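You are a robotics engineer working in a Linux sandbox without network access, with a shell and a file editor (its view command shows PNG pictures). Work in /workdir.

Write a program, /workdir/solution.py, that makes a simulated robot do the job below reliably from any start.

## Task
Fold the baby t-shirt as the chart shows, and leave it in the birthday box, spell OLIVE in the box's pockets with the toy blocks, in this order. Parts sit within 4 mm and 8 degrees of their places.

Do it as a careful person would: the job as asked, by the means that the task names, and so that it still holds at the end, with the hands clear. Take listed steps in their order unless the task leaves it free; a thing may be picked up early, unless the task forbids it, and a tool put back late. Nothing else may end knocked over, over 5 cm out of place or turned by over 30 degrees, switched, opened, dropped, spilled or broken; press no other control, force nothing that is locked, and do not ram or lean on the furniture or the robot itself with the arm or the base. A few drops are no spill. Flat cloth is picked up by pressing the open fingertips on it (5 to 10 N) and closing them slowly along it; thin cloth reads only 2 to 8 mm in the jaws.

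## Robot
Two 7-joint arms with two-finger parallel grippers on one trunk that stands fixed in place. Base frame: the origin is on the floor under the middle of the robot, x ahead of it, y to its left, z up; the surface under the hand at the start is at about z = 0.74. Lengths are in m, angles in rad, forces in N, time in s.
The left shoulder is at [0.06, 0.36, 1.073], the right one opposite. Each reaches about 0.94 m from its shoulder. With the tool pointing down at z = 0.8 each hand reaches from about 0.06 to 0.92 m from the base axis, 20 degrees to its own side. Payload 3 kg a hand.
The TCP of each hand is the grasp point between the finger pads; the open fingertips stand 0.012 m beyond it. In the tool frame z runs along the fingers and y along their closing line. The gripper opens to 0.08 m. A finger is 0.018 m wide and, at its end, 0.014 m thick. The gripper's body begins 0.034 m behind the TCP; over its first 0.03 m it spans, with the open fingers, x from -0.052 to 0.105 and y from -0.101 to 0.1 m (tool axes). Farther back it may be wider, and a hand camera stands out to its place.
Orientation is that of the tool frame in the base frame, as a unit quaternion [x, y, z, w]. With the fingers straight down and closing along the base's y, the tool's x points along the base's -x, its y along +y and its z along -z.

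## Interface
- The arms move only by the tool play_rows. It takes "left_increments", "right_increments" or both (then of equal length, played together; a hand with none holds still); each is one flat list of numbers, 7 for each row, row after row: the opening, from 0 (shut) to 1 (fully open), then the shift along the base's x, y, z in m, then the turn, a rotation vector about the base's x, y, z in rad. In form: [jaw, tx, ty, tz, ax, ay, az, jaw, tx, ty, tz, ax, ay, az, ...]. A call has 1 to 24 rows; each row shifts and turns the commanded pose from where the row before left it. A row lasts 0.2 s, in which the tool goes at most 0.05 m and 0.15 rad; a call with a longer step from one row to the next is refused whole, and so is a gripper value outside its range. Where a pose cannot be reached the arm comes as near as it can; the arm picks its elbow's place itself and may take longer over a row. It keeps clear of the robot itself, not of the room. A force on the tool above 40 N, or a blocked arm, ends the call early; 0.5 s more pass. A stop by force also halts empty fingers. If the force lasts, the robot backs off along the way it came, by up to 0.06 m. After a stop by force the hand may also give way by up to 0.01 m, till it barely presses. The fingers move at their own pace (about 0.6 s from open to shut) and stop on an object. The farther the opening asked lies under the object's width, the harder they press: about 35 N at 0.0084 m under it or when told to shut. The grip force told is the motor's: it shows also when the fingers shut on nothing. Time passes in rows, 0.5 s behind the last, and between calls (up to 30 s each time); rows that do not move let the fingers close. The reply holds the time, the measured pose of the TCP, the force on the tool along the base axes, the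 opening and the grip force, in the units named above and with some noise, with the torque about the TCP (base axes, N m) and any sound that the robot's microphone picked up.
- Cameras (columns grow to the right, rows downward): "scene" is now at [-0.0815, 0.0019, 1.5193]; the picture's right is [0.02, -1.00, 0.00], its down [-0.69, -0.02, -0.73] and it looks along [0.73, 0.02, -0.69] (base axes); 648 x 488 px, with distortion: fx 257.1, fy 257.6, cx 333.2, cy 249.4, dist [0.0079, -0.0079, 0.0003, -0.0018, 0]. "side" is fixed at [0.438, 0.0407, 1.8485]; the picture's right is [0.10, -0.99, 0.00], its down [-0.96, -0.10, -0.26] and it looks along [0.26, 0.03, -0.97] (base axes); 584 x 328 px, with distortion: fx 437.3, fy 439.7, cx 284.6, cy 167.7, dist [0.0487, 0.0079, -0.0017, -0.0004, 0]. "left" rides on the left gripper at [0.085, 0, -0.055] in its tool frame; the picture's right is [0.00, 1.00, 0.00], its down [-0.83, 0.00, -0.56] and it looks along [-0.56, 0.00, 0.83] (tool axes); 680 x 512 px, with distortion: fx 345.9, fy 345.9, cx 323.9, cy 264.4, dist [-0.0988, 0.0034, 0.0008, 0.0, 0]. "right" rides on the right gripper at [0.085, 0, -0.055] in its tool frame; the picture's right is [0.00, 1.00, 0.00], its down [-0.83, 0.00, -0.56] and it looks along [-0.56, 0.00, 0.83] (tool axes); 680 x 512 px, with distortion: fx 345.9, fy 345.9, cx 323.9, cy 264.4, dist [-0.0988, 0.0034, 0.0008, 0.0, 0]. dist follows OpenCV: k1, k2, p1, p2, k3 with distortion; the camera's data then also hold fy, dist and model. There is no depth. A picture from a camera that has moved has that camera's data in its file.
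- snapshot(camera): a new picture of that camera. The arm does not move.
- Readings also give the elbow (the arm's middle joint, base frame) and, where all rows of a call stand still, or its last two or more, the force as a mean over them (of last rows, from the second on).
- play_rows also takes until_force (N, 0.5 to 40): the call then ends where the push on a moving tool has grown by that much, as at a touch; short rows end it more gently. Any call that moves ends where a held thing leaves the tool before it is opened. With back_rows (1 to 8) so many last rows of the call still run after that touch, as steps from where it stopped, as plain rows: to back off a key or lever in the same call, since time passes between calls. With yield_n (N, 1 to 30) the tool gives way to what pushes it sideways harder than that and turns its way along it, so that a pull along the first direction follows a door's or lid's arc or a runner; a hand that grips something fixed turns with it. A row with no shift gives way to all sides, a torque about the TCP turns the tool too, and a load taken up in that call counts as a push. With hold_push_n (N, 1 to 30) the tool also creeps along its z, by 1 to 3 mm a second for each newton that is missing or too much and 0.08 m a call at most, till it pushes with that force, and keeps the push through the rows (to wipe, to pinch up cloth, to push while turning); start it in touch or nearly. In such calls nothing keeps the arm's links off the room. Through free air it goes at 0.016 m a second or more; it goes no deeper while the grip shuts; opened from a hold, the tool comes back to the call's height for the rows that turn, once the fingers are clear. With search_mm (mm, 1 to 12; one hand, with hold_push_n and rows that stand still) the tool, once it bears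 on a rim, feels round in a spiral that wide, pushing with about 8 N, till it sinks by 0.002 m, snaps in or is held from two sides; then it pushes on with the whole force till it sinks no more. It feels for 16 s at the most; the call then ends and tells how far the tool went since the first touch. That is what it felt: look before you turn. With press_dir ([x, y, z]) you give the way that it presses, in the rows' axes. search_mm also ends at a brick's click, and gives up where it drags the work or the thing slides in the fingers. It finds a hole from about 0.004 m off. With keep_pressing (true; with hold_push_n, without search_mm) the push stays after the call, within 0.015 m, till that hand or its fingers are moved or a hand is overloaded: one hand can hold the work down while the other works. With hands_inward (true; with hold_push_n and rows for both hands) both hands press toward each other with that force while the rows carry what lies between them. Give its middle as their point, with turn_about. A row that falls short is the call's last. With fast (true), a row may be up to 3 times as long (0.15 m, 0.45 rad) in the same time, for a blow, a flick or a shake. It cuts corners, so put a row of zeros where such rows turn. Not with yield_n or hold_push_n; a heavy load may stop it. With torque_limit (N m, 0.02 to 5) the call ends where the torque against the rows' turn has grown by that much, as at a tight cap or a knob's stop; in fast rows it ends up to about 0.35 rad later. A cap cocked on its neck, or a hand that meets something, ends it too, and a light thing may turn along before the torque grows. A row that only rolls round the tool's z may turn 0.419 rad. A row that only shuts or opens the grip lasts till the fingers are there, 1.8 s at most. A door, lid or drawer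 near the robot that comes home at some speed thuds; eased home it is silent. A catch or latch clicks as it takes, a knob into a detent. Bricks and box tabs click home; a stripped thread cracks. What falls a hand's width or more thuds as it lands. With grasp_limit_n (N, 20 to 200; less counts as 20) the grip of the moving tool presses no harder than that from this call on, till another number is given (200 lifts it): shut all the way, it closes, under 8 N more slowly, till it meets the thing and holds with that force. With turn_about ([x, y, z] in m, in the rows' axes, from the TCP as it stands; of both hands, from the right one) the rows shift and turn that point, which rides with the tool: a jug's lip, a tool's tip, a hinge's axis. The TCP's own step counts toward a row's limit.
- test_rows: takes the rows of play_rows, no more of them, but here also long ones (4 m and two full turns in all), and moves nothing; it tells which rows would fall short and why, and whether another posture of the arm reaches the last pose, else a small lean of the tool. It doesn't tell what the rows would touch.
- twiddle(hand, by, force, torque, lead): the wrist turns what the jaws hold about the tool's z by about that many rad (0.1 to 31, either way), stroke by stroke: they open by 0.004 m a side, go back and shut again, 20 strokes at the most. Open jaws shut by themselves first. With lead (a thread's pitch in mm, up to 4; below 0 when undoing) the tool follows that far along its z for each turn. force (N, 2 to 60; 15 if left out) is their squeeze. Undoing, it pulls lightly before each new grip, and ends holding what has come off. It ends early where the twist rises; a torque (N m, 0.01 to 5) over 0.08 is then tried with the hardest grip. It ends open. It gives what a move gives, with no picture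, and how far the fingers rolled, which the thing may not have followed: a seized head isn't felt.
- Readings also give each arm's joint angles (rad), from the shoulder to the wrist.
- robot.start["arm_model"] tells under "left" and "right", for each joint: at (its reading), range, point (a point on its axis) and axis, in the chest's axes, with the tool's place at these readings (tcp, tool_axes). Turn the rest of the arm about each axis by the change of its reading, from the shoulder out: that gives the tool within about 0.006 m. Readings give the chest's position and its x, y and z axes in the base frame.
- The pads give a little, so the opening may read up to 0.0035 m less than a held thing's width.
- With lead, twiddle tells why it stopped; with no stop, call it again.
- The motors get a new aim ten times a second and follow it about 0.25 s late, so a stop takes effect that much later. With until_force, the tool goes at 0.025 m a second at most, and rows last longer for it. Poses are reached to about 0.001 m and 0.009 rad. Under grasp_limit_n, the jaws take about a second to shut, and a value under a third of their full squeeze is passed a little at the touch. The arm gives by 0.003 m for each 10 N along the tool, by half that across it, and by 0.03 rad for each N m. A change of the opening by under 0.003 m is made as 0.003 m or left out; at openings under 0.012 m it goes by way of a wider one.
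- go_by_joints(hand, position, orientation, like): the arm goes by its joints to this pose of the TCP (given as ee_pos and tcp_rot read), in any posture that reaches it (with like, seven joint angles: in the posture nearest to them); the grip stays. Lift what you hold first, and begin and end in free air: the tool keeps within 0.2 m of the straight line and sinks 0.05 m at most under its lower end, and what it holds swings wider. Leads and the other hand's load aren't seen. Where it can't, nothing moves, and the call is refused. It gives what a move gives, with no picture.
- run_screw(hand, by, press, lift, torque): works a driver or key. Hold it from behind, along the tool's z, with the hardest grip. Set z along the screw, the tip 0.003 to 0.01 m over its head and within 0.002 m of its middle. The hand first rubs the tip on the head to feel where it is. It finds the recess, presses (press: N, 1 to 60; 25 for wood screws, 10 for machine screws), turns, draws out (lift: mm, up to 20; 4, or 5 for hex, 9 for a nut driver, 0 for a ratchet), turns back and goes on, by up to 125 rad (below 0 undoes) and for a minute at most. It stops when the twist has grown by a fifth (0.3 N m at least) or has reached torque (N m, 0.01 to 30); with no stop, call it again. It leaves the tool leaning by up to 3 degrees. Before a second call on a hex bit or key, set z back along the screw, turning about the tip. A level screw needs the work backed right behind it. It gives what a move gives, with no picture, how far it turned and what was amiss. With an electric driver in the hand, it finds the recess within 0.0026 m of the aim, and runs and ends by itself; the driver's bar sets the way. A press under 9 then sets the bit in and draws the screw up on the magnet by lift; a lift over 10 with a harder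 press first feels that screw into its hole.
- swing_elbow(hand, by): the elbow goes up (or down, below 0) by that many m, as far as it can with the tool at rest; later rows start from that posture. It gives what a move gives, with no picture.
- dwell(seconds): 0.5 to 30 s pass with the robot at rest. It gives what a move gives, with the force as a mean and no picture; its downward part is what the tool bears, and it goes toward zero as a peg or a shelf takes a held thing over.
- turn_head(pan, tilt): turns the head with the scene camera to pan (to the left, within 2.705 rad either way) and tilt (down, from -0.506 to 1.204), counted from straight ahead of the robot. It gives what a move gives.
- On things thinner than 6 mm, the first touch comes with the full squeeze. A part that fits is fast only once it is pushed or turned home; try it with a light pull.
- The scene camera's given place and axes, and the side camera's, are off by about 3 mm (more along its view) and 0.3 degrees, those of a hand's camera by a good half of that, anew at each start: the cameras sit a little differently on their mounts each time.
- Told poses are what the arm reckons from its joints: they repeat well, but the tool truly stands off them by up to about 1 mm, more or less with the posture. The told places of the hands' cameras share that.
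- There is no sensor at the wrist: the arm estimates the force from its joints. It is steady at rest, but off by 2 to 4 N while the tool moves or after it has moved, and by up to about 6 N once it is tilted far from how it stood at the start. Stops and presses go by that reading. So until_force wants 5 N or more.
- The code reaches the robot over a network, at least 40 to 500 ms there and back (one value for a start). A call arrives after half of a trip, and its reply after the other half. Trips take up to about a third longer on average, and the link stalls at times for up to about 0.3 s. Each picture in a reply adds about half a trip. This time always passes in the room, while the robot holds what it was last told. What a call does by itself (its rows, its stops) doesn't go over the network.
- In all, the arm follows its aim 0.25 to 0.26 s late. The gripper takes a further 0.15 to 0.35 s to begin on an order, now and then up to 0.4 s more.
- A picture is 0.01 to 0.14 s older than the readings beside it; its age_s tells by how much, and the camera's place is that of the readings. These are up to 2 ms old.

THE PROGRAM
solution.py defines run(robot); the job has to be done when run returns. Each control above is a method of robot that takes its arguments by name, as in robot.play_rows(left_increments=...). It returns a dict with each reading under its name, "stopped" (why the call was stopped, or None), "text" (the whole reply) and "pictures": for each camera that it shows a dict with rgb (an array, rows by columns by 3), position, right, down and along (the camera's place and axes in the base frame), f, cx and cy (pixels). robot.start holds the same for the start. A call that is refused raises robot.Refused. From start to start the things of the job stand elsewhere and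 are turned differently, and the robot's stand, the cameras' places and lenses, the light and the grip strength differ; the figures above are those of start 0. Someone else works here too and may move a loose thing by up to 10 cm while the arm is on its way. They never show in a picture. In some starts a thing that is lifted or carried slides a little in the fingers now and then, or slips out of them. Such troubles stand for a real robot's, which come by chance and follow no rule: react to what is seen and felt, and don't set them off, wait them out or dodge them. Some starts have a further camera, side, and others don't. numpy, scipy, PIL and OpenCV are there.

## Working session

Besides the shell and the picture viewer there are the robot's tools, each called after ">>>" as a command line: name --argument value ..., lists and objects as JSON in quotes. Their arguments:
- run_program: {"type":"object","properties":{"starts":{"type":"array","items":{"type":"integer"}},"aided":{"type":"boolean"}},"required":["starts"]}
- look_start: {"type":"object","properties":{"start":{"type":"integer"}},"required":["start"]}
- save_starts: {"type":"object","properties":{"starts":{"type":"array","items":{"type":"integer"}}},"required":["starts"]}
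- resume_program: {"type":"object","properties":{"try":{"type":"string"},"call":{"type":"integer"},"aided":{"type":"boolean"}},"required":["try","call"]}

Start 0 reads:
time_s: 0.0
left_ee_pos: [0.4617, 0.3702, 1.0743]
left_tcp_rot: [0.0, 1.0, 0.0, 0.0]
left_force: [0.0, 0.0, 0.0]
left_wrist_torque: [0.0, 0.0, 0.0]
left_width: 0.08
left_grip_force: 0.0
left_joint angles: [0.01, -0.449, -0.035, 2.52, -0.017, 1.07, -0.012]
left_elbow: [-0.003, 0.364, 1.394]
right_ee_pos: [0.6577, -0.0452, 1.0077]
right_tcp_rot: [0.0, 1.0, 0.0, 0.0]
right_force: [0.0, 0.0, 0.0]
right_wrist_torque: [0.0, 0.0, 0.0]
right_width: 0.08
right_grip_force: 0.0
right_joint angles: [0.41, 0.445, 0.089, 1.618, -0.044, 1.082, 0.51]
right_elbow: [0.25, -0.2699, 1.323]
chest position: [-0.0001, 0.0, 1.0729]
chest axes: [[1.0, 0.0, 0.0], [0.0, 1.0, 0.0], [0.0, 0.0, 1.0]]
head pan, tilt: [0.023, 0.757]
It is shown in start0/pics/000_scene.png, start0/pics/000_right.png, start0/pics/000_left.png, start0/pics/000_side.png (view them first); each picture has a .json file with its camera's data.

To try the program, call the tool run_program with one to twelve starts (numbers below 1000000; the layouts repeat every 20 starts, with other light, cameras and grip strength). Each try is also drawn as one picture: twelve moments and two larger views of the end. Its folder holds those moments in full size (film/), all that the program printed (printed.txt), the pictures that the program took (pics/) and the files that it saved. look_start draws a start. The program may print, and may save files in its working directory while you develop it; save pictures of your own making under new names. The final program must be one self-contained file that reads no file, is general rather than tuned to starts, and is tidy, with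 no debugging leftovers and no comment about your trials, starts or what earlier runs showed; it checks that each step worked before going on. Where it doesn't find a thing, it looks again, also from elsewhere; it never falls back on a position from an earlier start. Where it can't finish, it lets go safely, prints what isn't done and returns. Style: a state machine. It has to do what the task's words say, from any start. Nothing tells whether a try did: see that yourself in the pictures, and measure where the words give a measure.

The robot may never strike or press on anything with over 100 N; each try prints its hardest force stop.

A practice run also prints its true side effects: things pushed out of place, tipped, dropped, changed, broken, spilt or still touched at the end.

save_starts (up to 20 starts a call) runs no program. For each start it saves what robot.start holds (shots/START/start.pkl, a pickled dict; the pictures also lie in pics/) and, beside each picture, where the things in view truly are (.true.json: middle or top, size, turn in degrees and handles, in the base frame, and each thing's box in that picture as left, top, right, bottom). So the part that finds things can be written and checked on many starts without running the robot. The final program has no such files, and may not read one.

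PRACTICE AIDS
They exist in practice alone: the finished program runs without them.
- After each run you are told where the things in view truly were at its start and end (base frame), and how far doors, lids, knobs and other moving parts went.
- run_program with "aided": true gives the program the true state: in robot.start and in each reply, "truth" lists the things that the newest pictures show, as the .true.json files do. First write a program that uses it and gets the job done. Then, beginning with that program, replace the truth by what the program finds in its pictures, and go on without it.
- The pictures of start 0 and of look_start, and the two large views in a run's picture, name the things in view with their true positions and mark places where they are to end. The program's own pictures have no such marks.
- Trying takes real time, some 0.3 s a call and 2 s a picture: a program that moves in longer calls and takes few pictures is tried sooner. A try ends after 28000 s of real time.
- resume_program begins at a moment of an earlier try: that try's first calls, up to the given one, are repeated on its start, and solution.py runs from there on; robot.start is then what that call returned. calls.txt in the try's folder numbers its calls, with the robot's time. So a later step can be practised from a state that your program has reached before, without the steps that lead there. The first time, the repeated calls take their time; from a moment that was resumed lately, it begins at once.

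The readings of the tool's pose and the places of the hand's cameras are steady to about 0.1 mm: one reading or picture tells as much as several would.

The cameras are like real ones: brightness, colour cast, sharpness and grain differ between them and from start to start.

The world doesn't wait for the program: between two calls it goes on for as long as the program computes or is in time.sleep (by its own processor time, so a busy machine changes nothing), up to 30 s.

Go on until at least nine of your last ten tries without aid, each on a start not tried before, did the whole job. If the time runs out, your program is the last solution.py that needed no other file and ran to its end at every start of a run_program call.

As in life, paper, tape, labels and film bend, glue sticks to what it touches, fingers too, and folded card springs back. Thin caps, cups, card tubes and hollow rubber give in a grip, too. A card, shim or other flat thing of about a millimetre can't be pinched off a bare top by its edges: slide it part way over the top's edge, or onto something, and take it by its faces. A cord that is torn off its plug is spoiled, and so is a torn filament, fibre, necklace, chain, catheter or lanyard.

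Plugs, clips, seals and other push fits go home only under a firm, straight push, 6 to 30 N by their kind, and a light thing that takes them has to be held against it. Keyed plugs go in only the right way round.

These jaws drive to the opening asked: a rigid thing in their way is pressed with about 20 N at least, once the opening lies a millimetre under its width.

```bash
cd /workdir; ls -laR . | head -50; nproc; free -g; python3 -c "import cv2, numpy, scipy; print(cv2.__version__, numpy.__version__, scipy.__version__)"; python3 --version
```

```text
.:
total 16
drwxr-xr-x  4 agent agent 4096 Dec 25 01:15 .
drwxr-xr-x 22 root  root  4096 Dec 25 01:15 ..
drwxr-xr-x  2 agent agent 4096 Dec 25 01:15 pics
drwxr-xr-x  3 agent agent 4096 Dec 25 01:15 start0

./pics:
total 8
drwxr-xr-x 2 agent agent 4096 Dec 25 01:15 .
drwxr-xr-x 4 agent agent 4096 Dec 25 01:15 ..

./start0:
total 12
drwxr-xr-x 3 agent agent 4096 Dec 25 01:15 .
drwxr-xr-x 4 agent agent 4096 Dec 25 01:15 ..
drwxr-xr-x 2 agent agent 4096 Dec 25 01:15 pics

./start0/pics:
total 1576
drwxr-xr-x 2 agent agent   4096 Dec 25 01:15 .
drwxr-xr-x 3 agent agent   4096 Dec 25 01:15 ..
-rw-r--r-- 1 agent agent    270 Jan  1  1970 000_left.json
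-rw-r--r-- 1 agent agent 381951 Jan  1  1970 000_left.png
-rw-r--r-- 1 agent agent    271 Jan  1  1970 000_right.json
-rw-r--r-- 1 agent agent 492186 Jan  1  1970 000_right.png
-rw-r--r-- 1 agent agent    277 Jan  1  1970 000_scene.json
-rw-r--r-- 1 agent agent 442588 Jan  1  1970 000_scene.png
-rw-r--r-- 1 agent agent    276 Jan  1  1970 000_side.json
-rw-r--r-- 1 agent agent 261008 Jan  1  1970 000_side.png
2
               total        used        free      shared  buff/cache   available
Mem:               3           0           3           0           0           3
Swap:              0           0           0
4.12.0 2.3.5 1.16.1
Python 3.13.15
```

View /workdir/start0/pics/000_scene.png

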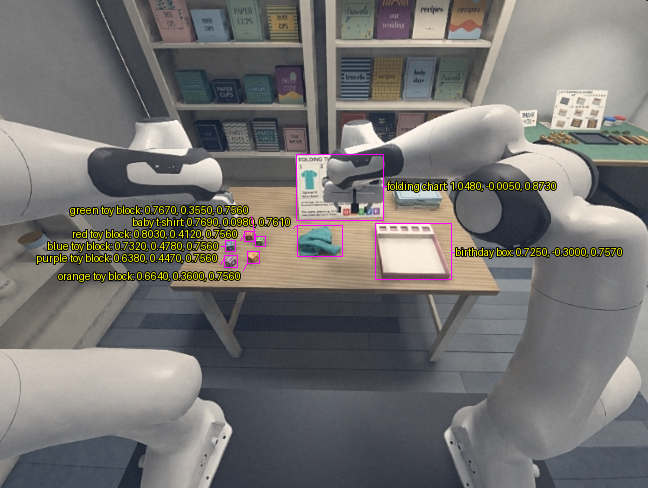

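View /workdir/start0/pics/000_right.png

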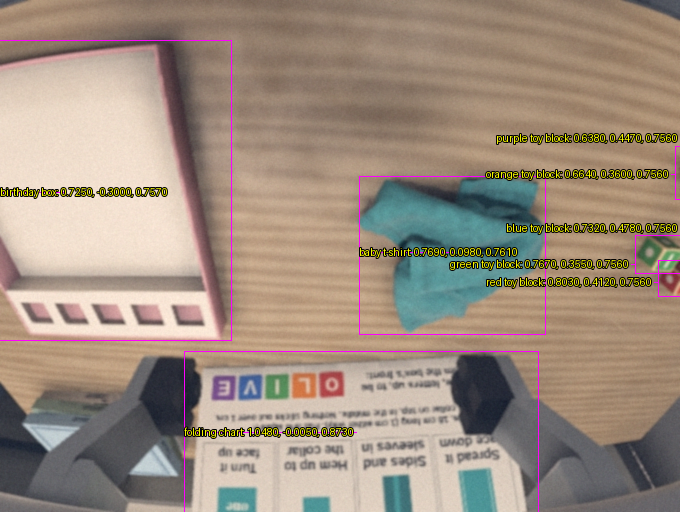

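View /workdir/start0/pics/000_left.png

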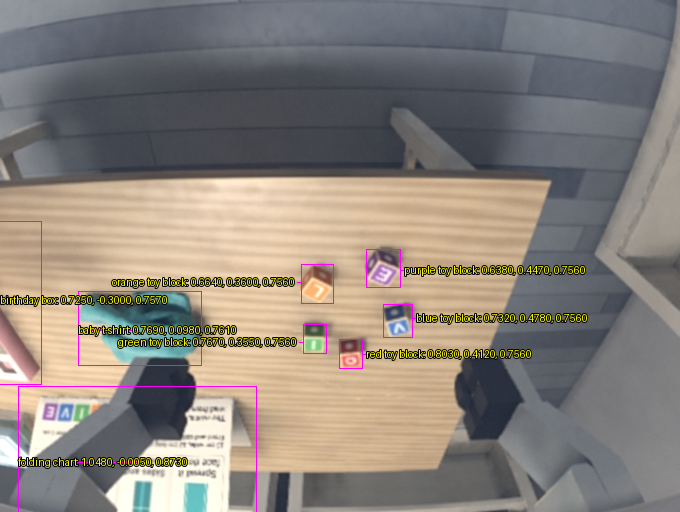

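View /workdir/start0/pics/000_side.png

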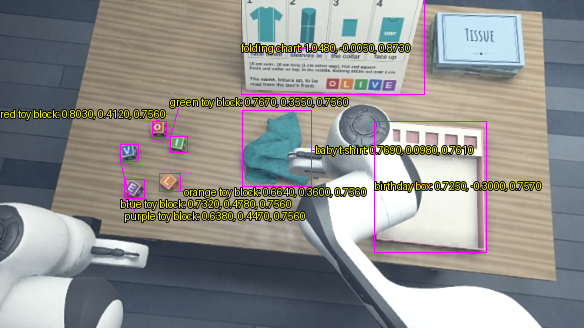

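>>> save_starts --starts '[0,1,2,3,4,5,6,7,8,9,10,11,12,13,14,15,16,17,18,19]'

```text
shots/0: start.pkl, pics/000_scene.true.json, pics/000_right.true.json, pics/000_left.true.json, pics/000_side.true.json
shots/1: start.pkl, pics/000_scene.true.json, pics/000_right.true.json, pics/000_left.true.json, pics/000_side.true.json
shots/2: start.pkl, pics/000_scene.true.json, pics/000_right.true.json, pics/000_left.true.json, pics/000_side.true.json
shots/3: start.pkl, pics/000_scene.true.json, pics/000_right.true.json, pics/000_left.true.json, pics/000_side.true.json
shots/4: start.pkl, pics/000_scene.true.json, pics/000_right.true.json, pics/000_left.true.json, pics/000_side.true.json
shots/5: start.pkl, pics/000_scene.true.json, pics/000_right.true.json, pics/000_left.true.json, pics/000_side.true.json
shots/6: start.pkl, pics/000_scene.true.json, pics/000_right.true.json, pics/000_left.true.json, pics/000_side.true.json
shots/7: start.pkl, pics/000_scene.true.json, pics/000_right.true.json, pics/000_left.true.json, pics/000_side.true.json
shots/8: start.pkl, pics/000_scene.true.json, pics/000_right.true.json, pics/000_left.true.json, pics/000_side.true.json
shots/9: start.pkl, pics/000_scene.true.json, pics/000_right.true.json, pics/000_left.true.json, pics/000_side.true.json
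shots/10: start.pkl, pics/000_scene.true.json, pics/000_right.true.json, pics/000_left.true.json, pics/000_side.true.json
shots/11: start.pkl, pics/000_scene.true.json, pics/000_right.true.json, pics/000_left.true.json, pics/000_side.true.json
shots/12: start.pkl, pics/000_scene.true.json, pics/000_right.true.json, pics/000_left.true.json, pics/000_side.true.json
shots/13: start.pkl, pics/000_scene.true.json, pics/000_right.true.json, pics/000_left.true.json, pics/000_side.true.json
shots/14: start.pkl, pics/000_scene.true.json, pics/000_right.true.json, pics/000_left.true.json, pics/000_side.true.json
shots/15: start.pkl, pics/000_scene.true.json, pics/000_right.true.json, pics/000_left.true.json, pics/000_side.true.json
shots/16: start.pkl, pics/000_scene.true.json, pics/000_right.true.json, pics/000_left.true.json, pics/000_side.true.json
shots/17: start.pkl, pics/000_scene.true.json, pics/000_right.true.json, pics/000_left.true.json, pics/000_side.true.json
shots/18: start.pkl, pics/000_scene.true.json, pics/000_right.true.json, pics/000_left.true.json, pics/000_side.true.json
shots/19: start.pkl, pics/000_scene.true.json, pics/000_right.true.json, pics/000_left.true.json, pics/000_side.true.json
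```

```bash
cd /workdir; cat start0/pics/*.json; ls shots shots/0 shots/0/pics; cat shots/0/pics/*.true.json | head -100
```

```text
{"position": [0.3762, 0.3705, 1.1296], "right": [0.0007, 1.0, 0.0009], "down": [0.8268, -0.0011, 0.5626], "along": [0.5626, 0.0003, -0.8268], "f": 345.9, "cx": 323.9, "cy": 264.4, "fy": 345.9, "dist": [-0.0988, 0.0034, 0.0008, 0.0, 0], "model": "radial", "age_s": 0.021}{"position": [0.5729, -0.0457, 1.0623], "right": [0.0009, 1.0, 0.0008], "down": [0.8273, -0.0013, 0.5618], "along": [0.5618, 0.0002, -0.8273], "f": 345.9, "cx": 323.9, "cy": 264.4, "fy": 345.9, "dist": [-0.0988, 0.0034, 0.0008, 0.0, 0], "model": "radial", "age_s": 0.035}{"position": [-0.0815, 0.0019, 1.5193], "right": [0.0223, -0.9998, 0.0], "down": [-0.6874, -0.0154, -0.7261], "along": [0.726, 0.0162, -0.6875], "f": 257.1, "cx": 333.2, "cy": 249.4, "fy": 257.6, "dist": [0.0079, -0.0079, 0.0003, -0.0018, 0], "model": "radial", "age_s": 0.041}{"position": [0.438, 0.0407, 1.8485], "right": [0.1019, -0.9948, 0.0], "down": [-0.9604, -0.0984, -0.2608], "along": [0.2594, 0.0266, -0.9654], "f": 437.3, "cx": 284.6, "cy": 167.7, "fy": 439.7, "dist": [0.0487, 0.0079, -0.0017, -0.0004, 0], "model": "radial", "age_s": 0.037}shots:
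0
1
10
11
12
13
14
15
16
17
18
19
2
3
4
5
6
7
8
9

shots/0:
pics
start.pkl

shots/0/pics:
000_left.json
000_left.png
000_left.true.json
000_right.json
000_right.png
000_right.true.json
000_scene.json
000_scene.png
000_scene.true.json
000_side.json
000_side.png
000_side.true.json
{"time_s": 0.0, "things": [{"name": "birthday box", "top": [0.69, -0.3, 0.744], "size": [0.252, 0.232], "yaw": -90.0}, {"name": "baby t-shirt", "centre": [0.769, 0.098, 0.761], "corners": [[0.731, -0.011, 0.754], [0.893, 0.062, 0.744], [0.768, 0.18, 0.767], [0.69, 0.168, 0.75]], "top_z": 0.802, "own_corners": [[0.739, 0.003, 0.742], [0.78, 0.033, 0.762], [0.884, 0.055, 0.743], [0.702, 0.172, 0.741]], "lies_open": 0.27, "neck": [0.86, 0.1, 0.748], "box": [78, 291, 201, 365]}, {"name": "red toy block", "centre": [0.803, 0.412, 0.756], "size": [0.032, 0.032, 0.032], "yaw": -82.0, "tilt": 0, "foot_top_z": [0.74, 0.772], "box": [339, 339, 362, 368]}, {"name": "orange toy block", "centre": [0.664, 0.36, 0.756], "size": [0.032, 0.032, 0.032], "yaw": -122.0, "tilt": 0, "foot_top_z": [0.74, 0.772], "box": [301, 264, 333, 303]}, {"name": "green toy block", "centre": [0.767, 0.355, 0.756], "size": [0.032, 0.032, 0.032], "yaw": -94.0, "tilt": 0, "foot_top_z": [0.74, 0.772], "box": [303, 324, 326, 353]}, {"name": "blue toy block", "centre": [0.732, 0.478, 0.756], "size": [0.032, 0.032, 0.032], "yaw": -71.0, "tilt": 0, "foot_top_z": [0.74, 0.772], "box": [383, 304, 412, 337]}, {"name": "purple toy block", "centre": [0.638, 0.447, 0.756], "size": [0.032, 0.032, 0.032], "yaw": -115.0, "tilt": 0, "foot_top_z": [0.74, 0.772], "box": [366, 249, 400, 287]}, {"name": "birthday box", "centre": [0.725, -0.3, 0.757], "size": [0.26, 0.31, 0.035], "yaw": -90.0, "tilt": 0, "foot_top_z": [0.74, 0.775], "box": [-131, 221, 41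, 384]}, {"name": "folding chart", "centre": [1.048, -0.005, 0.873], "size": [0.42, 0.183, 0.265], "yaw": -86.0, "tilt": 0, "foot_top_z": [0.74, 1.005], "box": [18, 386, 256, 537]}]}{"time_s": 0.0, "things": [{"name": "birthday box", "top": [0.69, -0.3, 0.744], "size": [0.252, 0.232], "yaw": -90.0}, {"name": "baby t-shirt", "centre": [0.769, 0.098, 0.761], "corners": [[0.731, -0.011, 0.754], [0.893, 0.062, 0.744], [0.768, 0.18, 0.767], [0.69, 0.168, 0.75]], "top_z": 0.802, "own_corners": [[0.739, 0.003, 0.742], [0.78, 0.033, 0.762], [0.884, 0.055, 0.743], [0.702, 0.172, 0.741]], "lies_open": 0.27, "neck": [0.86, 0.1, 0.748], "box": [359, 176, 545, 334]}, {"name": "red toy block", "centre": [0.803, 0.412, 0.756], "size": [0.032, 0.032, 0.032], "yaw": -82.0, "tilt": 0, "foot_top_z": [0.74, 0.772], "box": [658, 260, 701, 296]}, {"name": "orange toy block", "centre": [0.664, 0.36, 0.756], "size": [0.032, 0.032, 0.032], "yaw": -122.0, "tilt": 0, "foot_top_z": [0.74, 0.772], "box": [675, 146, 727, 199]}, {"name": "green toy block", "centre": [0.767, 0.355, 0.756], "size": [0.032, 0.032, 0.032], "yaw": -94.0, "tilt": 0, "foot_top_z": [0.74, 0.772], "box": [635, 235, 684, 273]}, {"name": "blue toy block", "centre": [0.732, 0.478, 0.756], "size": [0.032, 0.032, 0.032], "yaw": -71.0, "tilt": 0, "foot_top_z": [0.74, 0.772], "box": [717, 211, 755, 252]}, {"name": "purple toy block", "centre": [0.638, 0.447, 0.756], "size": [0.032, 0.032, 0.032], "yaw": -115.0, "tilt": 0, "foot_top_z": [0.74, 0.772], "box": [729, 134, 768, 188]}, {"name": "birthday box", "centre": [0.725, -0.3, 0.757], "size": [0.26, 0.31, 0.035], "yaw": -90.0, "tilt": 0, "foot_top_z": [0.74, 0.775], "box": [-100, 40, 231, 340]}, {"name": "folding chart", "centre": [1.048, -0.005, 0.873], "size": [0.42, 0.183, 0.265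], "yaw": -86.0, "tilt": 0, "foot_top_z": [0.74, 1.005], "box": [184, 351, 538, 519]}]}{"time_s": 0.0, "things": [{"name": "birthday box", "top": [0.69, -0.3, 0.744], "size": [0.252, 0.232], "yaw": -90.0}, {"name": "baby t-shirt", "centre": [0.769, 0.098, 0.761], "corners": [[0.731, -0.011, 0.754], [0.893, 0.062, 0.744], [0.768, 0.18, 0.767], [0.69, 0.168, 0.75]], "top_z": 0.802, "own_corners": [[0.739, 0.003, 0.742], [0.78, 0.033, 0.762], [0.884, 0.055, 0.743], [0.702, 0.172, 0.741]], "lies_open": 0.27, "neck": [0.86, 0.1, 0.748], "box": [297, 225, 342, 256]}, {"name": "red toy block", "centre": [0.803, 0.412, 0.756], "size": [0.032, 0.032, 0.032], "yaw": -82.0, "tilt": 0, "foot_top_z": [0.74, 0.772], "box": [244, 231, 254, 241]}, {"name": "orange toy block", "centre": [0.664, 0.36, 0.756], "size": [0.032, 0.032, 0.032], "yaw": -122.0, "tilt": 0, "foot_top_z": [0.74, 0.772], "box": [247, 251, 259, 263]}, {"name": "green toy block", "centre": [0.767, 0.355, 0.756], "size": [0.032, 0.032, 0.032], "yaw": -94.0, "tilt": 0, "foot_top_z": [0.74, 0.772], "box": [255, 236, 265, 246]}, {"name": "blue toy block", "centre": [0.732, 0.478, 0.756], "size": [0.032, 0.032, 0.032], "yaw": -71.0, "tilt": 0, "foot_top_z": [0.74, 0.772], "box": [225, 240, 235, 251]}, {"name": "purple toy block", "centre": [0.638, 0.447, 0.756], "size": [0.032, 0.032, 0.032], "yaw": -115.0, "tilt": 0, "foot_top_z": [0.74, 0.772], "box": [224, 255, 237, 267]}, {"name": "birthday box", "centre": [0.725, -0.3, 0.757], "size": [0.26, 0.31, 0.035], "yaw": -90.0, "tilt": 0, "foot_top_z": [0.74, 0.775], "box": [375, 223, 451, 279]}, {"name": "folding chart", "centre": [1.048, -0.005, 0.873], "size": [0.42, 0.183, 0.265], "yaw": -86.0, "tilt": 0, "foot_top_z": [0.74, 1.005], "box": [296, 154, 383, 220]}]}{"time_s":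 0.0, "things": [{"name": "birthday box", "top": [0.69, -0.3, 0.744], "size": [0.252, 0.232], "yaw": -90.0}, {"name": "baby t-shirt", "centre": [0.769, 0.098, 0.761], "corners": [[0.731, -0.011, 0.754], [0.893, 0.062, 0.744], [0.768, 0.18, 0.767], [0.69, 0.168, 0.75]], "top_z": 0.802, "own_corners": [[0.739, 0.003, 0.742], [0.78, 0.033, 0.762], [0.884, 0.055, 0.743], [0.702, 0.172, 0.741]], "lies_open": 0.27, "neck": [0.86, 0.1, 0.748], "box": [242, 110, 311, 186]}, {"name": "red toy block", "centre": [0.803, 0.412, 0.756], "size": [0.032, 0.032, 0.032], "yaw": -82.0, "tilt": 0, "foot_top_z": [0.74, 0.772], "box": [152, 121, 166, 137]}, {"name": "orange toy block", "centre": [0.664, 0.36, 0.756], "size": [0.032, 0.032, 0.032], "yaw": -122.0, "tilt": 0, "foot_top_z": [0.74, 0.772], "box": [159, 173, 180, 191]}, {"name": "green toy block", "centre": [0.767, 0.355, 0.756], "size": [0.032, 0.032, 0.032], "yaw": -94.0, "tilt": 0, "foot_top_z": [0.74, 0.772], "box": [170, 136, 187, 152]}, {"name": "blue toy block", "centre": [0.732, 0.478, 0.756], "size": [0.032, 0.032, 0.032], "yaw": -71.0, "tilt": 0, "foot_top_z": [0.74, 0.772], "box": [120, 144, 138, 161]}, {"name": "purple toy block", "centre": [0.638, 0.447, 0.756], "size": [0.032, 0.032, 0.032], "yaw": -115.0, "tilt": 0, "foot_top_z": [0.74, 0.772], "box": [124, 179, 144, 198]}, {"name": "birthday box", "centre": [0.725, -0.3, 0.757], "size": [0.26, 0.31, 0.035], "yaw": -90.0, "tilt": 0, "foot_top_z": [0.74, 0.775], "box": [374, 121, 486, 252]}, {"name": "folding chart", "centre": [1.048, -0.005, 0.873], "size": [0.42, 0.183, 0.265], "yaw": -86.0, "tilt": 0, "foot_top_z": [0.74, 1.005], "box": [241, -1, 424, 94]}]}
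```

```bash
cd /workdir; cat > summ.py <<'E'
import pickle, json, numpy as np, cv2, glob
ims=[];ims2=[]
for s in range(20):
    st=pickle.load(open(f'shots/{s}/start.pkl','rb'))
    if s==0:
        for k,v in st.items():
            if k!='pictures': print(k, v)
        print({k:(v if k!='rgb' else v.shape) for k,v in st['pictures']['scene'].items()})
    th={}
    for f in glob.glob(f'shots/{s}/pics/*.true.json'):
        for t in json.load(open(f))['things']:
            th[t['name']+('_top' if 'top' in t else '')]=t
    print('==',s,{k:(p['rgb'].shape[:2],p['f']) for k,p in st['pictures'].items()}, st['pictures']['scene']['position'], st['left_ee_pos'], st['right_ee_pos'])
    for k,t in th.items():
        print('   ',k,{a:b for a,b in t.items() if a in('centre','top','yaw','tilt','lies_open','size') and not (a=='size' and 'block' in k)})
    im=st['pictures']['scene']['rgb'][:,:,::-1]
    h,w=im.shape[:2]
    ims.append(cv2.resize(im,(480,360)))
    if 'side' in st['pictures']:
        ims2.append(cv2.resize(st['pictures']['side']['rgb'][:,:,::-1],(584,328)))
import os
os.makedirs('v',exist_ok=True)
cv2.imwrite('v/scenes.png',np.vstack([np.hstack(ims[i*4:i*4+4]) for i in range(5)]))
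while len(ims2)%3: ims2.append(ims2[0]*0)
cv2.imwrite('v/sides.png',np.vstack([np.hstack(ims2[i*3:i*3+3]) for i in range(len(ims2)//3)]))
E
python3 summ.py
```

```text
stopped None
text time_s: 0.0
left_ee_pos: [0.4617, 0.3702, 1.0743]
left_tcp_rot: [0.0, 1.0, 0.0, 0.0]
left_force: [0.0, 0.0, 0.0]
left_wrist_torque: [0.0, 0.0, 0.0]
left_width: 0.08
left_grip_force: 0.0
left_joint angles: [0.01, -0.449, -0.035, 2.52, -0.017, 1.07, -0.012]
left_elbow: [-0.003, 0.364, 1.394]
right_ee_pos: [0.6577, -0.0452, 1.0077]
right_tcp_rot: [0.0, 1.0, 0.0, 0.0]
right_force: [0.0, 0.0, 0.0]
right_wrist_torque: [0.0, 0.0, 0.0]
right_width: 0.08
right_grip_force: 0.0
right_joint angles: [0.41, 0.445, 0.089, 1.618, -0.044, 1.082, 0.51]
right_elbow: [0.25, -0.2699, 1.323]
chest position: [-0.0001, 0.0, 1.0729]
chest axes: [[1.0, 0.0, 0.0], [0.0, 1.0, 0.0], [0.0, 0.0, 1.0]]
head pan, tilt: [0.023, 0.757]
time_s 0.0
left_ee_pos [0.4617, 0.3702, 1.0743]
left_tcp_rot [0.0, 1.0, 0.0, 0.0]
left_force [0.0, 0.0, 0.0]
left_wrist_torque [0.0, 0.0, 0.0]
left_width 0.08
left_grip_force 0.0
left_joint angles [0.01, -0.449, -0.035, 2.52, -0.017, 1.07, -0.012]
left_elbow [-0.003, 0.364, 1.394]
right_ee_pos [0.6577, -0.0452, 1.0077]
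right_tcp_rot [0.0, 1.0, 0.0, 0.0]
right_force [0.0, 0.0, 0.0]
right_wrist_torque [0.0, 0.0, 0.0]
right_width 0.08
right_grip_force 0.0
right_joint angles [0.41, 0.445, 0.089, 1.618, -0.044, 1.082, 0.51]
right_elbow [0.25, -0.2699, 1.323]
chest position [-0.0001, 0.0, 1.0729]
chest axes [[1.0, 0.0, 0.0], [0.0, 1.0, 0.0], [0.0, 0.0, 1.0]]
head pan, tilt [0.023, 0.757]
arm_model {'left': {'at': [0.01117, -0.44838, -0.03438, 2.52008, -0.0171, 1.06936, -0.01134], 'range': [[-2.86234, 2.86234], [-1.72788, 1.72788], [-2.86234, 2.86234], [0.10472, 3.03687], [-2.86234, 2.86234], [-0.57596, 3.12414], [-3.64774, 2.07694]], 'point': [[0.06, 0.36, 0.0], [0.06, 0.36, 0.0], [-0.077, 0.3615, 0.2848], [-0.0026, 0.3635, 0.3205], [0.3737, 0.3693, 0.2084], [0.3737, 0.3693, 0.2084], [0.4618, 0.3704, 0.1014]], 'axis': [[0.0, 0.0, -1.0], [0.0111, 0.9999, 0.0], [0.4334, -0.0048, -0.9012], [-0.0198, 0.9997, -0.0149], [-0.877, -0.0102, 0.4804], [-0.0116, 0.9999, 0.0001], [-0.0004, -0.0001, 1.0]], 'slides': [False, False, False, False, False, False, False], 'tcp': [0.4618, 0.3704, 0.0014], 'tool_axes': [[-1.0, -0.0002, -0.0004], [-0.0002, 1.0, 0.0001], [0.0004, 0.0001, -1.0]]}, 'right': {'at': [0.40945, 0.44488, 0.08936, 1.61757, -0.04328, 1.08176, 0.51016], 'range': [[-2.86234, 2.86234], [-1.72788, 1.72788], [-2.86234, 2.86234], [0.10472, 3.03687], [-2.86234, 2.86234], [-0.57596, 3.12414], [-3.64774, 2.07694]], 'point': [[0.06, -0.36, 0.0], [0.06, -0.36, 0.0], [0.1848, -0.3059, 0.2852], [0.2499, -0.2696, 0.2499], [0.5811, -0.0882, 0.142], [0.5811, -0.0882, 0.142], [0.6578, -0.0452, 0.0349]], 'axis': [[0.0, 0.0, 1.0], [-0.3981, 0.9173, 0.0], [0.3948, 0.1713, 0.9026], [-0.4704, 0.8816, 0.0384], [0.7699, 0.4312, -0.4703], [-0.4886, 0.8725, 0.0002], [-0.0007, -0.0001, -1.0]], 'slides': [False, False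, False, False, False, False, False], 'tcp': [0.6578, -0.0452, -0.0651], 'tool_axes': [[-1.0, -0.0002, 0.0007], [-0.0002, 1.0, -0.0001], [-0.0007, -0.0001, -1.0]]}}
{'position': array([-0.0815,  0.0019,  1.5193]), 'right': array([ 0.0223, -0.9998,  0.    ]), 'down': array([-0.6874, -0.0154, -0.7261]), 'along': array([ 0.726 ,  0.0162, -0.6875]), 'f': 257.1, 'cx': 333.2, 'cy': 249.4, 'fy': 257.6, 'dist': array([ 0.0079, -0.0079,  0.0003, -0.0018,  0.    ]), 'model': 'radial', 'age_s': 0.041, 'rgb': (488, 648, 3)}
== 0 {'scene': ((488, 648), 257.1), 'right': ((512, 680), 345.9), 'left': ((512, 680), 345.9), 'side': ((328, 584), 437.3)} [-0.0815  0.0019  1.5193] [0.4617, 0.3702, 1.0743] [0.6577, -0.0452, 1.0077]
    birthday box_top {'top': [0.69, -0.3, 0.744], 'size': [0.252, 0.232], 'yaw': -90.0}
    baby t-shirt {'centre': [0.769, 0.098, 0.761], 'lies_open': 0.27}
    red toy block {'centre': [0.803, 0.412, 0.756], 'yaw': -82.0, 'tilt': 0}
    orange toy block {'centre': [0.664, 0.36, 0.756], 'yaw': -122.0, 'tilt': 0}
    green toy block {'centre': [0.767, 0.355, 0.756], 'yaw': -94.0, 'tilt': 0}
    blue toy block {'centre': [0.732, 0.478, 0.756], 'yaw': -71.0, 'tilt': 0}
    purple toy block {'centre': [0.638, 0.447, 0.756], 'yaw': -115.0, 'tilt': 0}
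    birthday box {'centre': [0.725, -0.3, 0.757], 'size': [0.26, 0.31, 0.035], 'yaw': -90.0, 'tilt': 0}
    folding chart {'centre': [1.048, -0.005, 0.873], 'size': [0.42, 0.183, 0.265], 'yaw': -86.0, 'tilt': 0}
== 1 {'scene': ((488, 648), 329.7), 'right': ((512, 680), 345.9), 'left': ((512, 680), 345.9), 'side': ((328, 584), 391.5)} [-0.076   0.0046  1.532 ] [0.4663, 0.3752, 1.0751] [0.6605, -0.153, 1.0781]
    birthday box_top {'top': [0.69, -0.3, 0.744], 'size': [0.252, 0.232], 'yaw': -90.0}
    baby t-shirt {'centre': [0.769, 0.097, 0.761], 'lies_open': 0.27}
    red toy block {'centre': [0.809, 0.44, 0.756], 'yaw': -116.0, 'tilt': 0}
    orange toy block {'centre': [0.739, 0.314, 0.756], 'yaw': -159.0, 'tilt': 0}
    green toy block {'centre': [0.874, 0.474, 0.756], 'yaw': -92.0, 'tilt': 0}
    blue toy block {'centre': [0.812, 0.368, 0.756], 'yaw': -36.0, 'tilt': 0}
    purple toy block {'centre': [0.615, 0.444, 0.756], 'yaw': -104.0, 'tilt': 0}
    birthday box {'centre': [0.725, -0.3, 0.757], 'size': [0.26, 0.31, 0.035], 'yaw': -90.0, 'tilt': 0}
== 2 {'scene': ((488, 648), 332.9), 'right': ((512, 680), 345.9), 'left': ((512, 680), 345.9), 'side': ((328, 584), 399.7)} [-0.0771  0.0022  1.5287] [0.5121, 0.4026, 1.0801] [0.5659, -0.1448, 1.0394]
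    birthday box_top {'top': [0.69, -0.3, 0.744], 'size': [0.252, 0.232], 'yaw': -90.0}
    baby t-shirt {'centre': [0.769, 0.097, 0.761], 'lies_open': 0.27}
    red toy block {'centre': [0.852, 0.311, 0.756], 'yaw': -55.0, 'tilt': 0}
    orange toy block {'centre': [0.735, 0.345, 0.756], 'yaw': -96.0, 'tilt': 0}
    green toy block {'centre': [0.903, 0.421, 0.756], 'yaw': -66.0, 'tilt': 0}
    blue toy block {'centre': [0.823, 0.408, 0.756], 'yaw': -44.0, 'tilt': 0}
    purple toy block {'centre': [0.628, 0.421, 0.756], 'yaw': -77.0, 'tilt': 0}
    birthday box {'centre': [0.725, -0.3, 0.757], 'size': [0.26, 0.31, 0.035], 'yaw': -90.0, 'tilt': 0}
== 3 {'scene': ((488, 648), 326.1), 'right': ((512, 680), 345.9), 'left': ((512, 680), 345.9), 'side': ((328, 584), 361.0)} [-0.0823  0.0067  1.5182] [0.4068, 0.3224, 1.032] [0.5265, -0.13, 1.0866]
    birthday box_top {'top': [0.69, -0.3, 0.744], 'size': [0.252, 0.232], 'yaw': -90.0}
    baby t-shirt {'centre': [0.769, 0.097, 0.761], 'lies_open': 0.27}
    red toy block {'centre': [0.702, 0.294, 0.756], 'yaw': -90.0, 'tilt': 0}
    orange toy block {'centre': [0.568, 0.457, 0.756], 'yaw': -143.0, 'tilt': 0}
    green toy block {'centre': [0.865, 0.318, 0.756], 'yaw': -85.0, 'tilt': 0}
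    blue toy block {'centre': [0.753, 0.294, 0.756], 'yaw': -72.0, 'tilt': 0}
    purple toy block {'centre': [0.754, 0.365, 0.756], 'yaw': -99.0, 'tilt': 0}
== 4 {'scene': ((488, 648), 257.7), 'right': ((512, 680), 345.9), 'left': ((512, 680), 345.9), 'side': ((328, 584), 314.5)} [-0.0829 -0.0035  1.5167] [0.5686, 0.333, 1.0537] [0.5378, -0.1067, 1.015]
    birthday box_top {'top': [0.69, -0.3, 0.744], 'size': [0.252, 0.232], 'yaw': -90.0}
    baby t-shirt {'centre': [0.769, 0.097, 0.761], 'lies_open': 0.27}
    red toy block {'centre': [0.719, 0.331, 0.756], 'yaw': -79.0, 'tilt': 0}
    orange toy block {'centre': [0.581, 0.294, 0.756], 'yaw': -93.0, 'tilt': 0}
    green toy block {'centre': [0.908, 0.329, 0.756], 'yaw': -85.0, 'tilt': 0}
    blue toy block {'centre': [0.604, 0.453, 0.756], 'yaw': -32.0, 'tilt': 0}
    purple toy block {'centre': [0.747, 0.459, 0.756], 'yaw': -68.0, 'tilt': 0}
    birthday box {'centre': [0.725, -0.3, 0.757], 'size': [0.26, 0.31, 0.035], 'yaw': -90.0, 'tilt': 0}
== 5 {'scene': ((488, 648), 291.9), 'right': ((512, 680), 345.9), 'left': ((512, 680), 345.9), 'side': ((328, 584), 356.7)} [-0.0818  0.0056  1.5191] [0.4777, 0.3291, 0.9896] [0.6299, -0.1142, 1.0629]
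    birthday box_top {'top': [0.69, -0.3, 0.744], 'size': [0.252, 0.232], 'yaw': -90.0}
    baby t-shirt {'centre': [0.769, 0.098, 0.761], 'lies_open': 0.27}
    red toy block {'centre': [0.926, 0.3, 0.756], 'yaw': -120.0, 'tilt': 0}
    orange toy block {'centre': [0.6, 0.441, 0.756], 'yaw': -102.0, 'tilt': 0}
    green toy block {'centre': [0.824, 0.295, 0.756], 'yaw': -95.0, 'tilt': 0}
    blue toy block {'centre': [0.643, 0.323, 0.756], 'yaw': -51.0, 'tilt': 0}
    purple toy block {'centre': [0.757, 0.379, 0.756], 'yaw': -141.0, 'tilt': 0}
    birthday box {'centre': [0.725, -0.3, 0.757], 'size': [0.26, 0.31, 0.035], 'yaw': -90.0, 'tilt': 0}
== 6 {'scene': ((488, 648), 275.3), 'right': ((512, 680), 345.9), 'left': ((512, 680), 345.9), 'side': ((328, 584), 386.3)} [-8.2600e-02  9.0000e-04  1.5172e+00] [0.4575, 0.2737, 1.0692] [0.6469, -0.1997, 1.0478]
    birthday box_top {'top': [0.69, -0.3, 0.744], 'size': [0.252, 0.232], 'yaw': -90.0}
    baby t-shirt {'centre': [0.769, 0.098, 0.761], 'lies_open': 0.27}
    red toy block {'centre': [0.762, 0.28, 0.756], 'yaw': -82.0, 'tilt': 0}
    orange toy block {'centre': [0.587, 0.352, 0.756], 'yaw': -96.0, 'tilt': 0}
    green toy block {'centre': [0.85, 0.3, 0.756], 'yaw': -49.0, 'tilt': 0}
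    blue toy block {'centre': [0.7, 0.328, 0.756], 'yaw': -46.0, 'tilt': 0}
    purple toy block {'centre': [0.751, 0.391, 0.756], 'yaw': -112.0, 'tilt': 0}
    birthday box {'centre': [0.725, -0.3, 0.757], 'size': [0.26, 0.31, 0.035], 'yaw': -90.0, 'tilt': 0}
== 7 {'scene': ((488, 648), 305.2), 'right': ((512, 680), 345.9), 'left': ((512, 680), 345.9), 'side': ((328, 584), 437.3)} [-8.210e-02  1.100e-03  1.518e+00] [0.3045, 0.7012, 0.9836] [0.5886, -0.1674, 1.0523]
    birthday box_top {'top': [0.69, -0.3, 0.744], 'size': [0.252, 0.232], 'yaw': -90.0}
    baby t-shirt {'centre': [0.769, 0.097, 0.761], 'lies_open': 0.27}
    red toy block {'centre': [0.783, 0.332, 0.756], 'yaw': -98.0, 'tilt': 0}
    orange toy block {'centre': [0.676, 0.31, 0.756], 'yaw': -118.0, 'tilt': 0}
    green toy block {'centre': [0.886, 0.319, 0.756], 'yaw': -59.0, 'tilt': 0}
    blue toy block {'centre': [0.848, 0.444, 0.756], 'yaw': -60.0, 'tilt': 0}
    purple toy block {'centre': [0.59, 0.318, 0.756], 'yaw': -73.0, 'tilt': 0}
    birthday box {'centre': [0.725, -0.3, 0.757], 'size': [0.26, 0.31, 0.035], 'yaw': -90.0, 'tilt': 0}
== 8 {'scene': ((488, 648), 276.0), 'right': ((512, 680), 345.9), 'left': ((512, 680), 345.9), 'side': ((328, 584), 307.2)} [-0.0817  0.      1.5189] [0.5686, 0.3604, 1.0488] [0.6442, -0.1307, 1.0904]
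    birthday box_top {'top': [0.69, -0.3, 0.744], 'size': [0.252, 0.232], 'yaw': -90.0}
    baby t-shirt {'centre': [0.769, 0.097, 0.761], 'lies_open': 0.27}
    red toy block {'centre': [0.715, 0.296, 0.756], 'yaw': -51.0, 'tilt': 0}
    orange toy block {'centre': [0.708, 0.357, 0.756], 'yaw': -93.0, 'tilt': 0}
    green toy block {'centre': [0.867, 0.342, 0.756], 'yaw': -102.0, 'tilt': 0}
    blue toy block {'centre': [0.857, 0.442, 0.756], 'yaw': -43.0, 'tilt': 0}
    purple toy block {'centre': [0.79, 0.461, 0.756], 'yaw': -96.0, 'tilt': 0}
    birthday box {'centre': [0.725, -0.3, 0.757], 'size': [0.26, 0.31, 0.035], 'yaw': -90.0, 'tilt': 0}
== 9 {'scene': ((488, 648), 278.6), 'right': ((512, 680), 345.9), 'left': ((512, 680), 345.9), 'side': ((328, 584), 386.6)} [-0.0824 -0.0148  1.5201] [0.6052, 0.1971, 1.0897] [0.5019, -0.229, 1.0721]
    birthday box_top {'top': [0.69, -0.5, 0.744], 'size': [0.252, 0.232], 'yaw': -90.0}
    baby t-shirt {'centre': [0.769, -0.103, 0.761], 'lies_open': 0.27}
    red toy block {'centre': [0.75, 0.15, 0.756], 'yaw': -89.0, 'tilt': 0}
    orange toy block {'centre': [0.593, 0.129, 0.756], 'yaw': -155.0, 'tilt': 0}
    green toy block {'centre': [0.827, 0.268, 0.756], 'yaw': -83.0, 'tilt': 0}
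    blue toy block {'centre': [0.693, 0.092, 0.756], 'yaw': -37.0, 'tilt': 0}
    purple toy block {'centre': [0.675, 0.244, 0.756], 'yaw': -118.0, 'tilt': 0}
== 10 {'scene': ((488, 648), 261.5), 'right': ((512, 680), 345.9), 'left': ((512, 680), 345.9), 'side': ((328, 584), 296.9)} [-0.0815 -0.0021  1.5193] [0.5664, 0.3496, 1.0838] [0.4821, -0.0498, 1.0445]
    birthday box_top {'top': [0.69, -0.3, 0.744], 'size': [0.252, 0.232], 'yaw': -90.0}
    baby t-shirt {'centre': [0.769, 0.098, 0.761], 'lies_open': 0.27}
    red toy block {'centre': [0.785, 0.329, 0.756], 'yaw': -59.0, 'tilt': 0}
    orange toy block {'centre': [0.661, 0.353, 0.756], 'yaw': -101.0, 'tilt': 0}
    green toy block {'centre': [0.944, 0.369, 0.756], 'yaw': -50.0, 'tilt': 0}
    blue toy block {'centre': [0.599, 0.433, 0.756], 'yaw': -4.0, 'tilt': 0}
    purple toy block {'centre': [0.725, 0.413, 0.756], 'yaw': -114.0, 'tilt': 0}
== 11 {'scene': ((488, 648), 275.8), 'right': ((512, 680), 345.9), 'left': ((512, 680), 345.9), 'side': ((328, 584), 437.3)} [-0.0812 -0.0024  1.5198] [0.5013, 0.3581, 1.077] [0.6222, -0.1398, 1.0833]
    birthday box_top {'top': [0.69, -0.3, 0.744], 'size': [0.252, 0.232], 'yaw': -90.0}
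    baby t-shirt {'centre': [0.769, 0.097, 0.761], 'lies_open': 0.27}
    red toy block {'centre': [0.737, 0.351, 0.756], 'yaw': -97.0, 'tilt': 0}
    orange toy block {'centre': [0.587, 0.418, 0.756], 'yaw': -150.0, 'tilt': 0}
    green toy block {'centre': [0.819, 0.34, 0.756], 'yaw': -93.0, 'tilt': 0}
    blue toy block {'centre': [0.851, 0.45, 0.756], 'yaw': -69.0, 'tilt': 0}
    purple toy block {'centre': [0.686, 0.291, 0.756], 'yaw': -140.0, 'tilt': 0}
    birthday box {'centre': [0.725, -0.3, 0.757], 'size': [0.26, 0.31, 0.035], 'yaw': -90.0, 'tilt': 0}
== 12 {'scene': ((488, 648), 310.8), 'right': ((512, 680), 345.9), 'left': ((512, 680), 345.9), 'side': ((328, 584), 314.1)} [-8.1100e-02 -1.5000e-03  1.5199e+00] [0.5086, 0.3298, 1.0665] [0.6463, -0.1083, 1.0255]
    birthday box_top {'top': [0.69, -0.3, 0.744], 'size': [0.252, 0.232], 'yaw': -90.0}
    baby t-shirt {'centre': [0.769, 0.097, 0.761], 'lies_open': 0.27}
    red toy block {'centre': [0.807, 0.37, 0.756], 'yaw': -69.0, 'tilt': 0}
    orange toy block {'centre': [0.592, 0.398, 0.756], 'yaw': -114.0, 'tilt': 0}
    green toy block {'centre': [0.919, 0.441, 0.756], 'yaw': -86.0, 'tilt': 0}
    blue toy block {'centre': [0.714, 0.345, 0.756], 'yaw': -47.0, 'tilt': 0}
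    purple toy block {'centre': [0.803, 0.288, 0.756], 'yaw': -76.0, 'tilt': 0}
    birthday box {'centre': [0.725, -0.3, 0.757], 'size': [0.26, 0.31, 0.035], 'yaw': -90.0, 'tilt': 0}
== 13 {'scene': ((488, 648), 327.7), 'right': ((512, 680), 345.9), 'left': ((512, 680), 345.9), 'side': ((328, 584), 437.3)} [-8.2100e-02 -6.0000e-04  1.5182e+00] [0.4689, 0.4119, 1.0224] [0.5315, -0.1118, 1.0808]
    birthday box_top {'top': [0.69, -0.3, 0.744], 'size': [0.252, 0.232], 'yaw': -90.0}
    baby t-shirt {'centre': [0.769, 0.098, 0.761], 'lies_open': 0.27}
    red toy block {'centre': [0.89, 0.35, 0.756], 'yaw': -94.0, 'tilt': 0}
    orange toy block {'centre': [0.586, 0.448, 0.756], 'yaw': -112.0, 'tilt': 0}
    green toy block {'centre': [0.813, 0.473, 0.756], 'yaw': -34.0, 'tilt': 0}
    blue toy block {'centre': [0.794, 0.352, 0.756], 'yaw': -23.0, 'tilt': 0}
    purple toy block {'centre': [0.638, 0.319, 0.756], 'yaw': -67.0, 'tilt': 0}
== 14 {'scene': ((488, 648), 272.8), 'right': ((512, 680), 345.9), 'left': ((512, 680), 345.9), 'side': ((328, 584), 373.8)} [-0.082   0.0023  1.5184] [0.5919, 0.3683, 1.0261] [0.6714, -0.1139, 1.0905]
    birthday box_top {'top': [0.69, -0.3, 0.744], 'size': [0.252, 0.232], 'yaw': -90.0}
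    baby t-shirt {'centre': [0.769, 0.097, 0.761], 'lies_open': 0.27}
    red toy block {'centre': [0.847, 0.317, 0.756], 'yaw': -80.0, 'tilt': 0}
    orange toy block {'centre': [0.6, 0.423, 0.756], 'yaw': -100.0, 'tilt': 0}
    green toy block {'centre': [0.943, 0.39, 0.756], 'yaw': -99.0, 'tilt': 0}
    blue toy block {'centre': [0.792, 0.352, 0.756], 'yaw': -72.0, 'tilt': 0}
    purple toy block {'centre': [0.713, 0.449, 0.756], 'yaw': -136.0, 'tilt': 0}
    birthday box {'centre': [0.725, -0.3, 0.757], 'size': [0.26, 0.31, 0.035], 'yaw': -90.0, 'tilt': 0}
== 15 {'scene': ((488, 648), 320.4), 'right': ((512, 680), 345.9), 'left': ((512, 680), 345.9), 'side': ((328, 584), 325.7)} [-8.1400e-02 -1.1000e-03  1.5193e+00] [0.5353, 0.402, 1.0106] [0.48, -0.0727, 1.0371]
    birthday box_top {'top': [0.69, -0.3, 0.744], 'size': [0.252, 0.232], 'yaw': -90.0}
    baby t-shirt {'centre': [0.769, 0.097, 0.761], 'lies_open': 0.27}
    red toy block {'centre': [0.84, 0.305, 0.756], 'yaw': -45.0, 'tilt': 0}
    orange toy block {'centre': [0.59, 0.45, 0.756], 'yaw': -92.0, 'tilt': 0}
    green toy block {'centre': [0.906, 0.368, 0.756], 'yaw': -52.0, 'tilt': 0}
    blue toy block {'centre': [0.686, 0.297, 0.756], 'yaw': -66.0, 'tilt': 0}
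    purple toy block {'centre': [0.738, 0.444, 0.756], 'yaw': -100.0, 'tilt': 0}
== 16 {'scene': ((488, 648), 279.3), 'right': ((512, 680), 345.9), 'left': ((512, 680), 345.9), 'side': ((328, 584), 437.3)} [-0.0836  0.0053  1.5157] [0.5306, 0.3461, 1.0564] [0.6711, -0.1308, 1.0329]
    birthday box_top {'top': [0.69, -0.3, 0.744], 'size': [0.252, 0.232], 'yaw': -90.0}
    baby t-shirt {'centre': [0.769, 0.098, 0.761], 'lies_open': 0.27}
    red toy block {'centre': [0.746, 0.296, 0.756], 'yaw': -58.0, 'tilt': 0}
    orange toy block {'centre': [0.57, 0.31, 0.756], 'yaw': -121.0, 'tilt': 0}
    green toy block {'centre': [0.828, 0.392, 0.756], 'yaw': -59.0, 'tilt': 0}
    blue toy block {'centre': [0.761, 0.48, 0.756], 'yaw': -51.0, 'tilt': 0}
    purple toy block {'centre': [0.672, 0.362, 0.756], 'yaw': -140.0, 'tilt': 0}
    birthday box {'centre': [0.725, -0.3, 0.757], 'size': [0.26, 0.31, 0.035], 'yaw': -90.0, 'tilt': 0}
== 17 {'scene': ((488, 648), 295.5), 'right': ((512, 680), 345.9), 'left': ((512, 680), 345.9), 'side': ((328, 584), 379.8)} [-0.0788  0.0043  1.5248] [0.4567, 0.4151, 1.0741] [0.4089, -0.039, 1.0803]
    birthday box_top {'top': [0.69, -0.3, 0.744], 'size': [0.252, 0.232], 'yaw': -90.0}
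    baby t-shirt {'centre': [0.769, 0.098, 0.761], 'lies_open': 0.27}
    red toy block {'centre': [0.736, 0.36, 0.756], 'yaw': -87.0, 'tilt': 0}
    orange toy block {'centre': [0.591, 0.4, 0.756], 'yaw': -131.0, 'tilt': 0}
    green toy block {'centre': [0.861, 0.382, 0.756], 'yaw': -83.0, 'tilt': 0}
    blue toy block {'centre': [0.765, 0.474, 0.756], 'yaw': -43.0, 'tilt': 0}
    purple toy block {'centre': [0.673, 0.341, 0.756], 'yaw': -102.0, 'tilt': 0}
== 18 {'scene': ((488, 648), 279.6), 'right': ((512, 680), 345.9), 'left': ((512, 680), 345.9), 'side': ((328, 584), 368.2)} [-0.0813 -0.0069  1.52  ] [0.2978, 0.7063, 1.0281] [0.5803, -0.1012, 1.0886]
    birthday box_top {'top': [0.69, -0.3, 0.744], 'size': [0.252, 0.232], 'yaw': -90.0}
    baby t-shirt {'centre': [0.769, 0.097, 0.761], 'lies_open': 0.27}
    red toy block {'centre': [0.805, 0.309, 0.756], 'yaw': -81.0, 'tilt': 0}
    orange toy block {'centre': [0.735, 0.358, 0.756], 'yaw': -121.0, 'tilt': 0}
    green toy block {'centre': [0.866, 0.415, 0.756], 'yaw': -95.0, 'tilt': 0}
    blue toy block {'centre': [0.637, 0.357, 0.756], 'yaw': -6.0, 'tilt': 0}
    purple toy block {'centre': [0.776, 0.416, 0.756], 'yaw': -77.0, 'tilt': 0}
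    birthday box {'centre': [0.725, -0.3, 0.757], 'size': [0.26, 0.31, 0.035], 'yaw': -90.0, 'tilt': 0}
== 19 {'scene': ((488, 648), 268.2), 'right': ((512, 680), 345.9), 'left': ((512, 680), 345.9), 'side': ((328, 584), 299.2)} [-0.0812  0.0025  1.5197] [0.5065, 0.4234, 1.012] [0.5134, -0.0854, 0.9853]
    birthday box_top {'top': [0.69, -0.3, 0.744], 'size': [0.252, 0.232], 'yaw': -90.0}
    baby t-shirt {'centre': [0.769, 0.097, 0.761], 'lies_open': 0.27}
    red toy block {'centre': [0.704, 0.292, 0.756], 'yaw': -53.0, 'tilt': 0}
    orange toy block {'centre': [0.563, 0.425, 0.756], 'yaw': -131.0, 'tilt': 0}
    green toy block {'centre': [0.84, 0.346, 0.756], 'yaw': -81.0, 'tilt': 0}
    blue toy block {'centre': [0.866, 0.417, 0.756], 'yaw': -20.0, 'tilt': 0}
    purple toy block {'centre': [0.77, 0.412, 0.756], 'yaw': -68.0, 'tilt': 0}
    birthday box {'centre': [0.725, -0.3, 0.757], 'size': [0.26, 0.31, 0.035], 'yaw': -90.0, 'tilt': 0}
```

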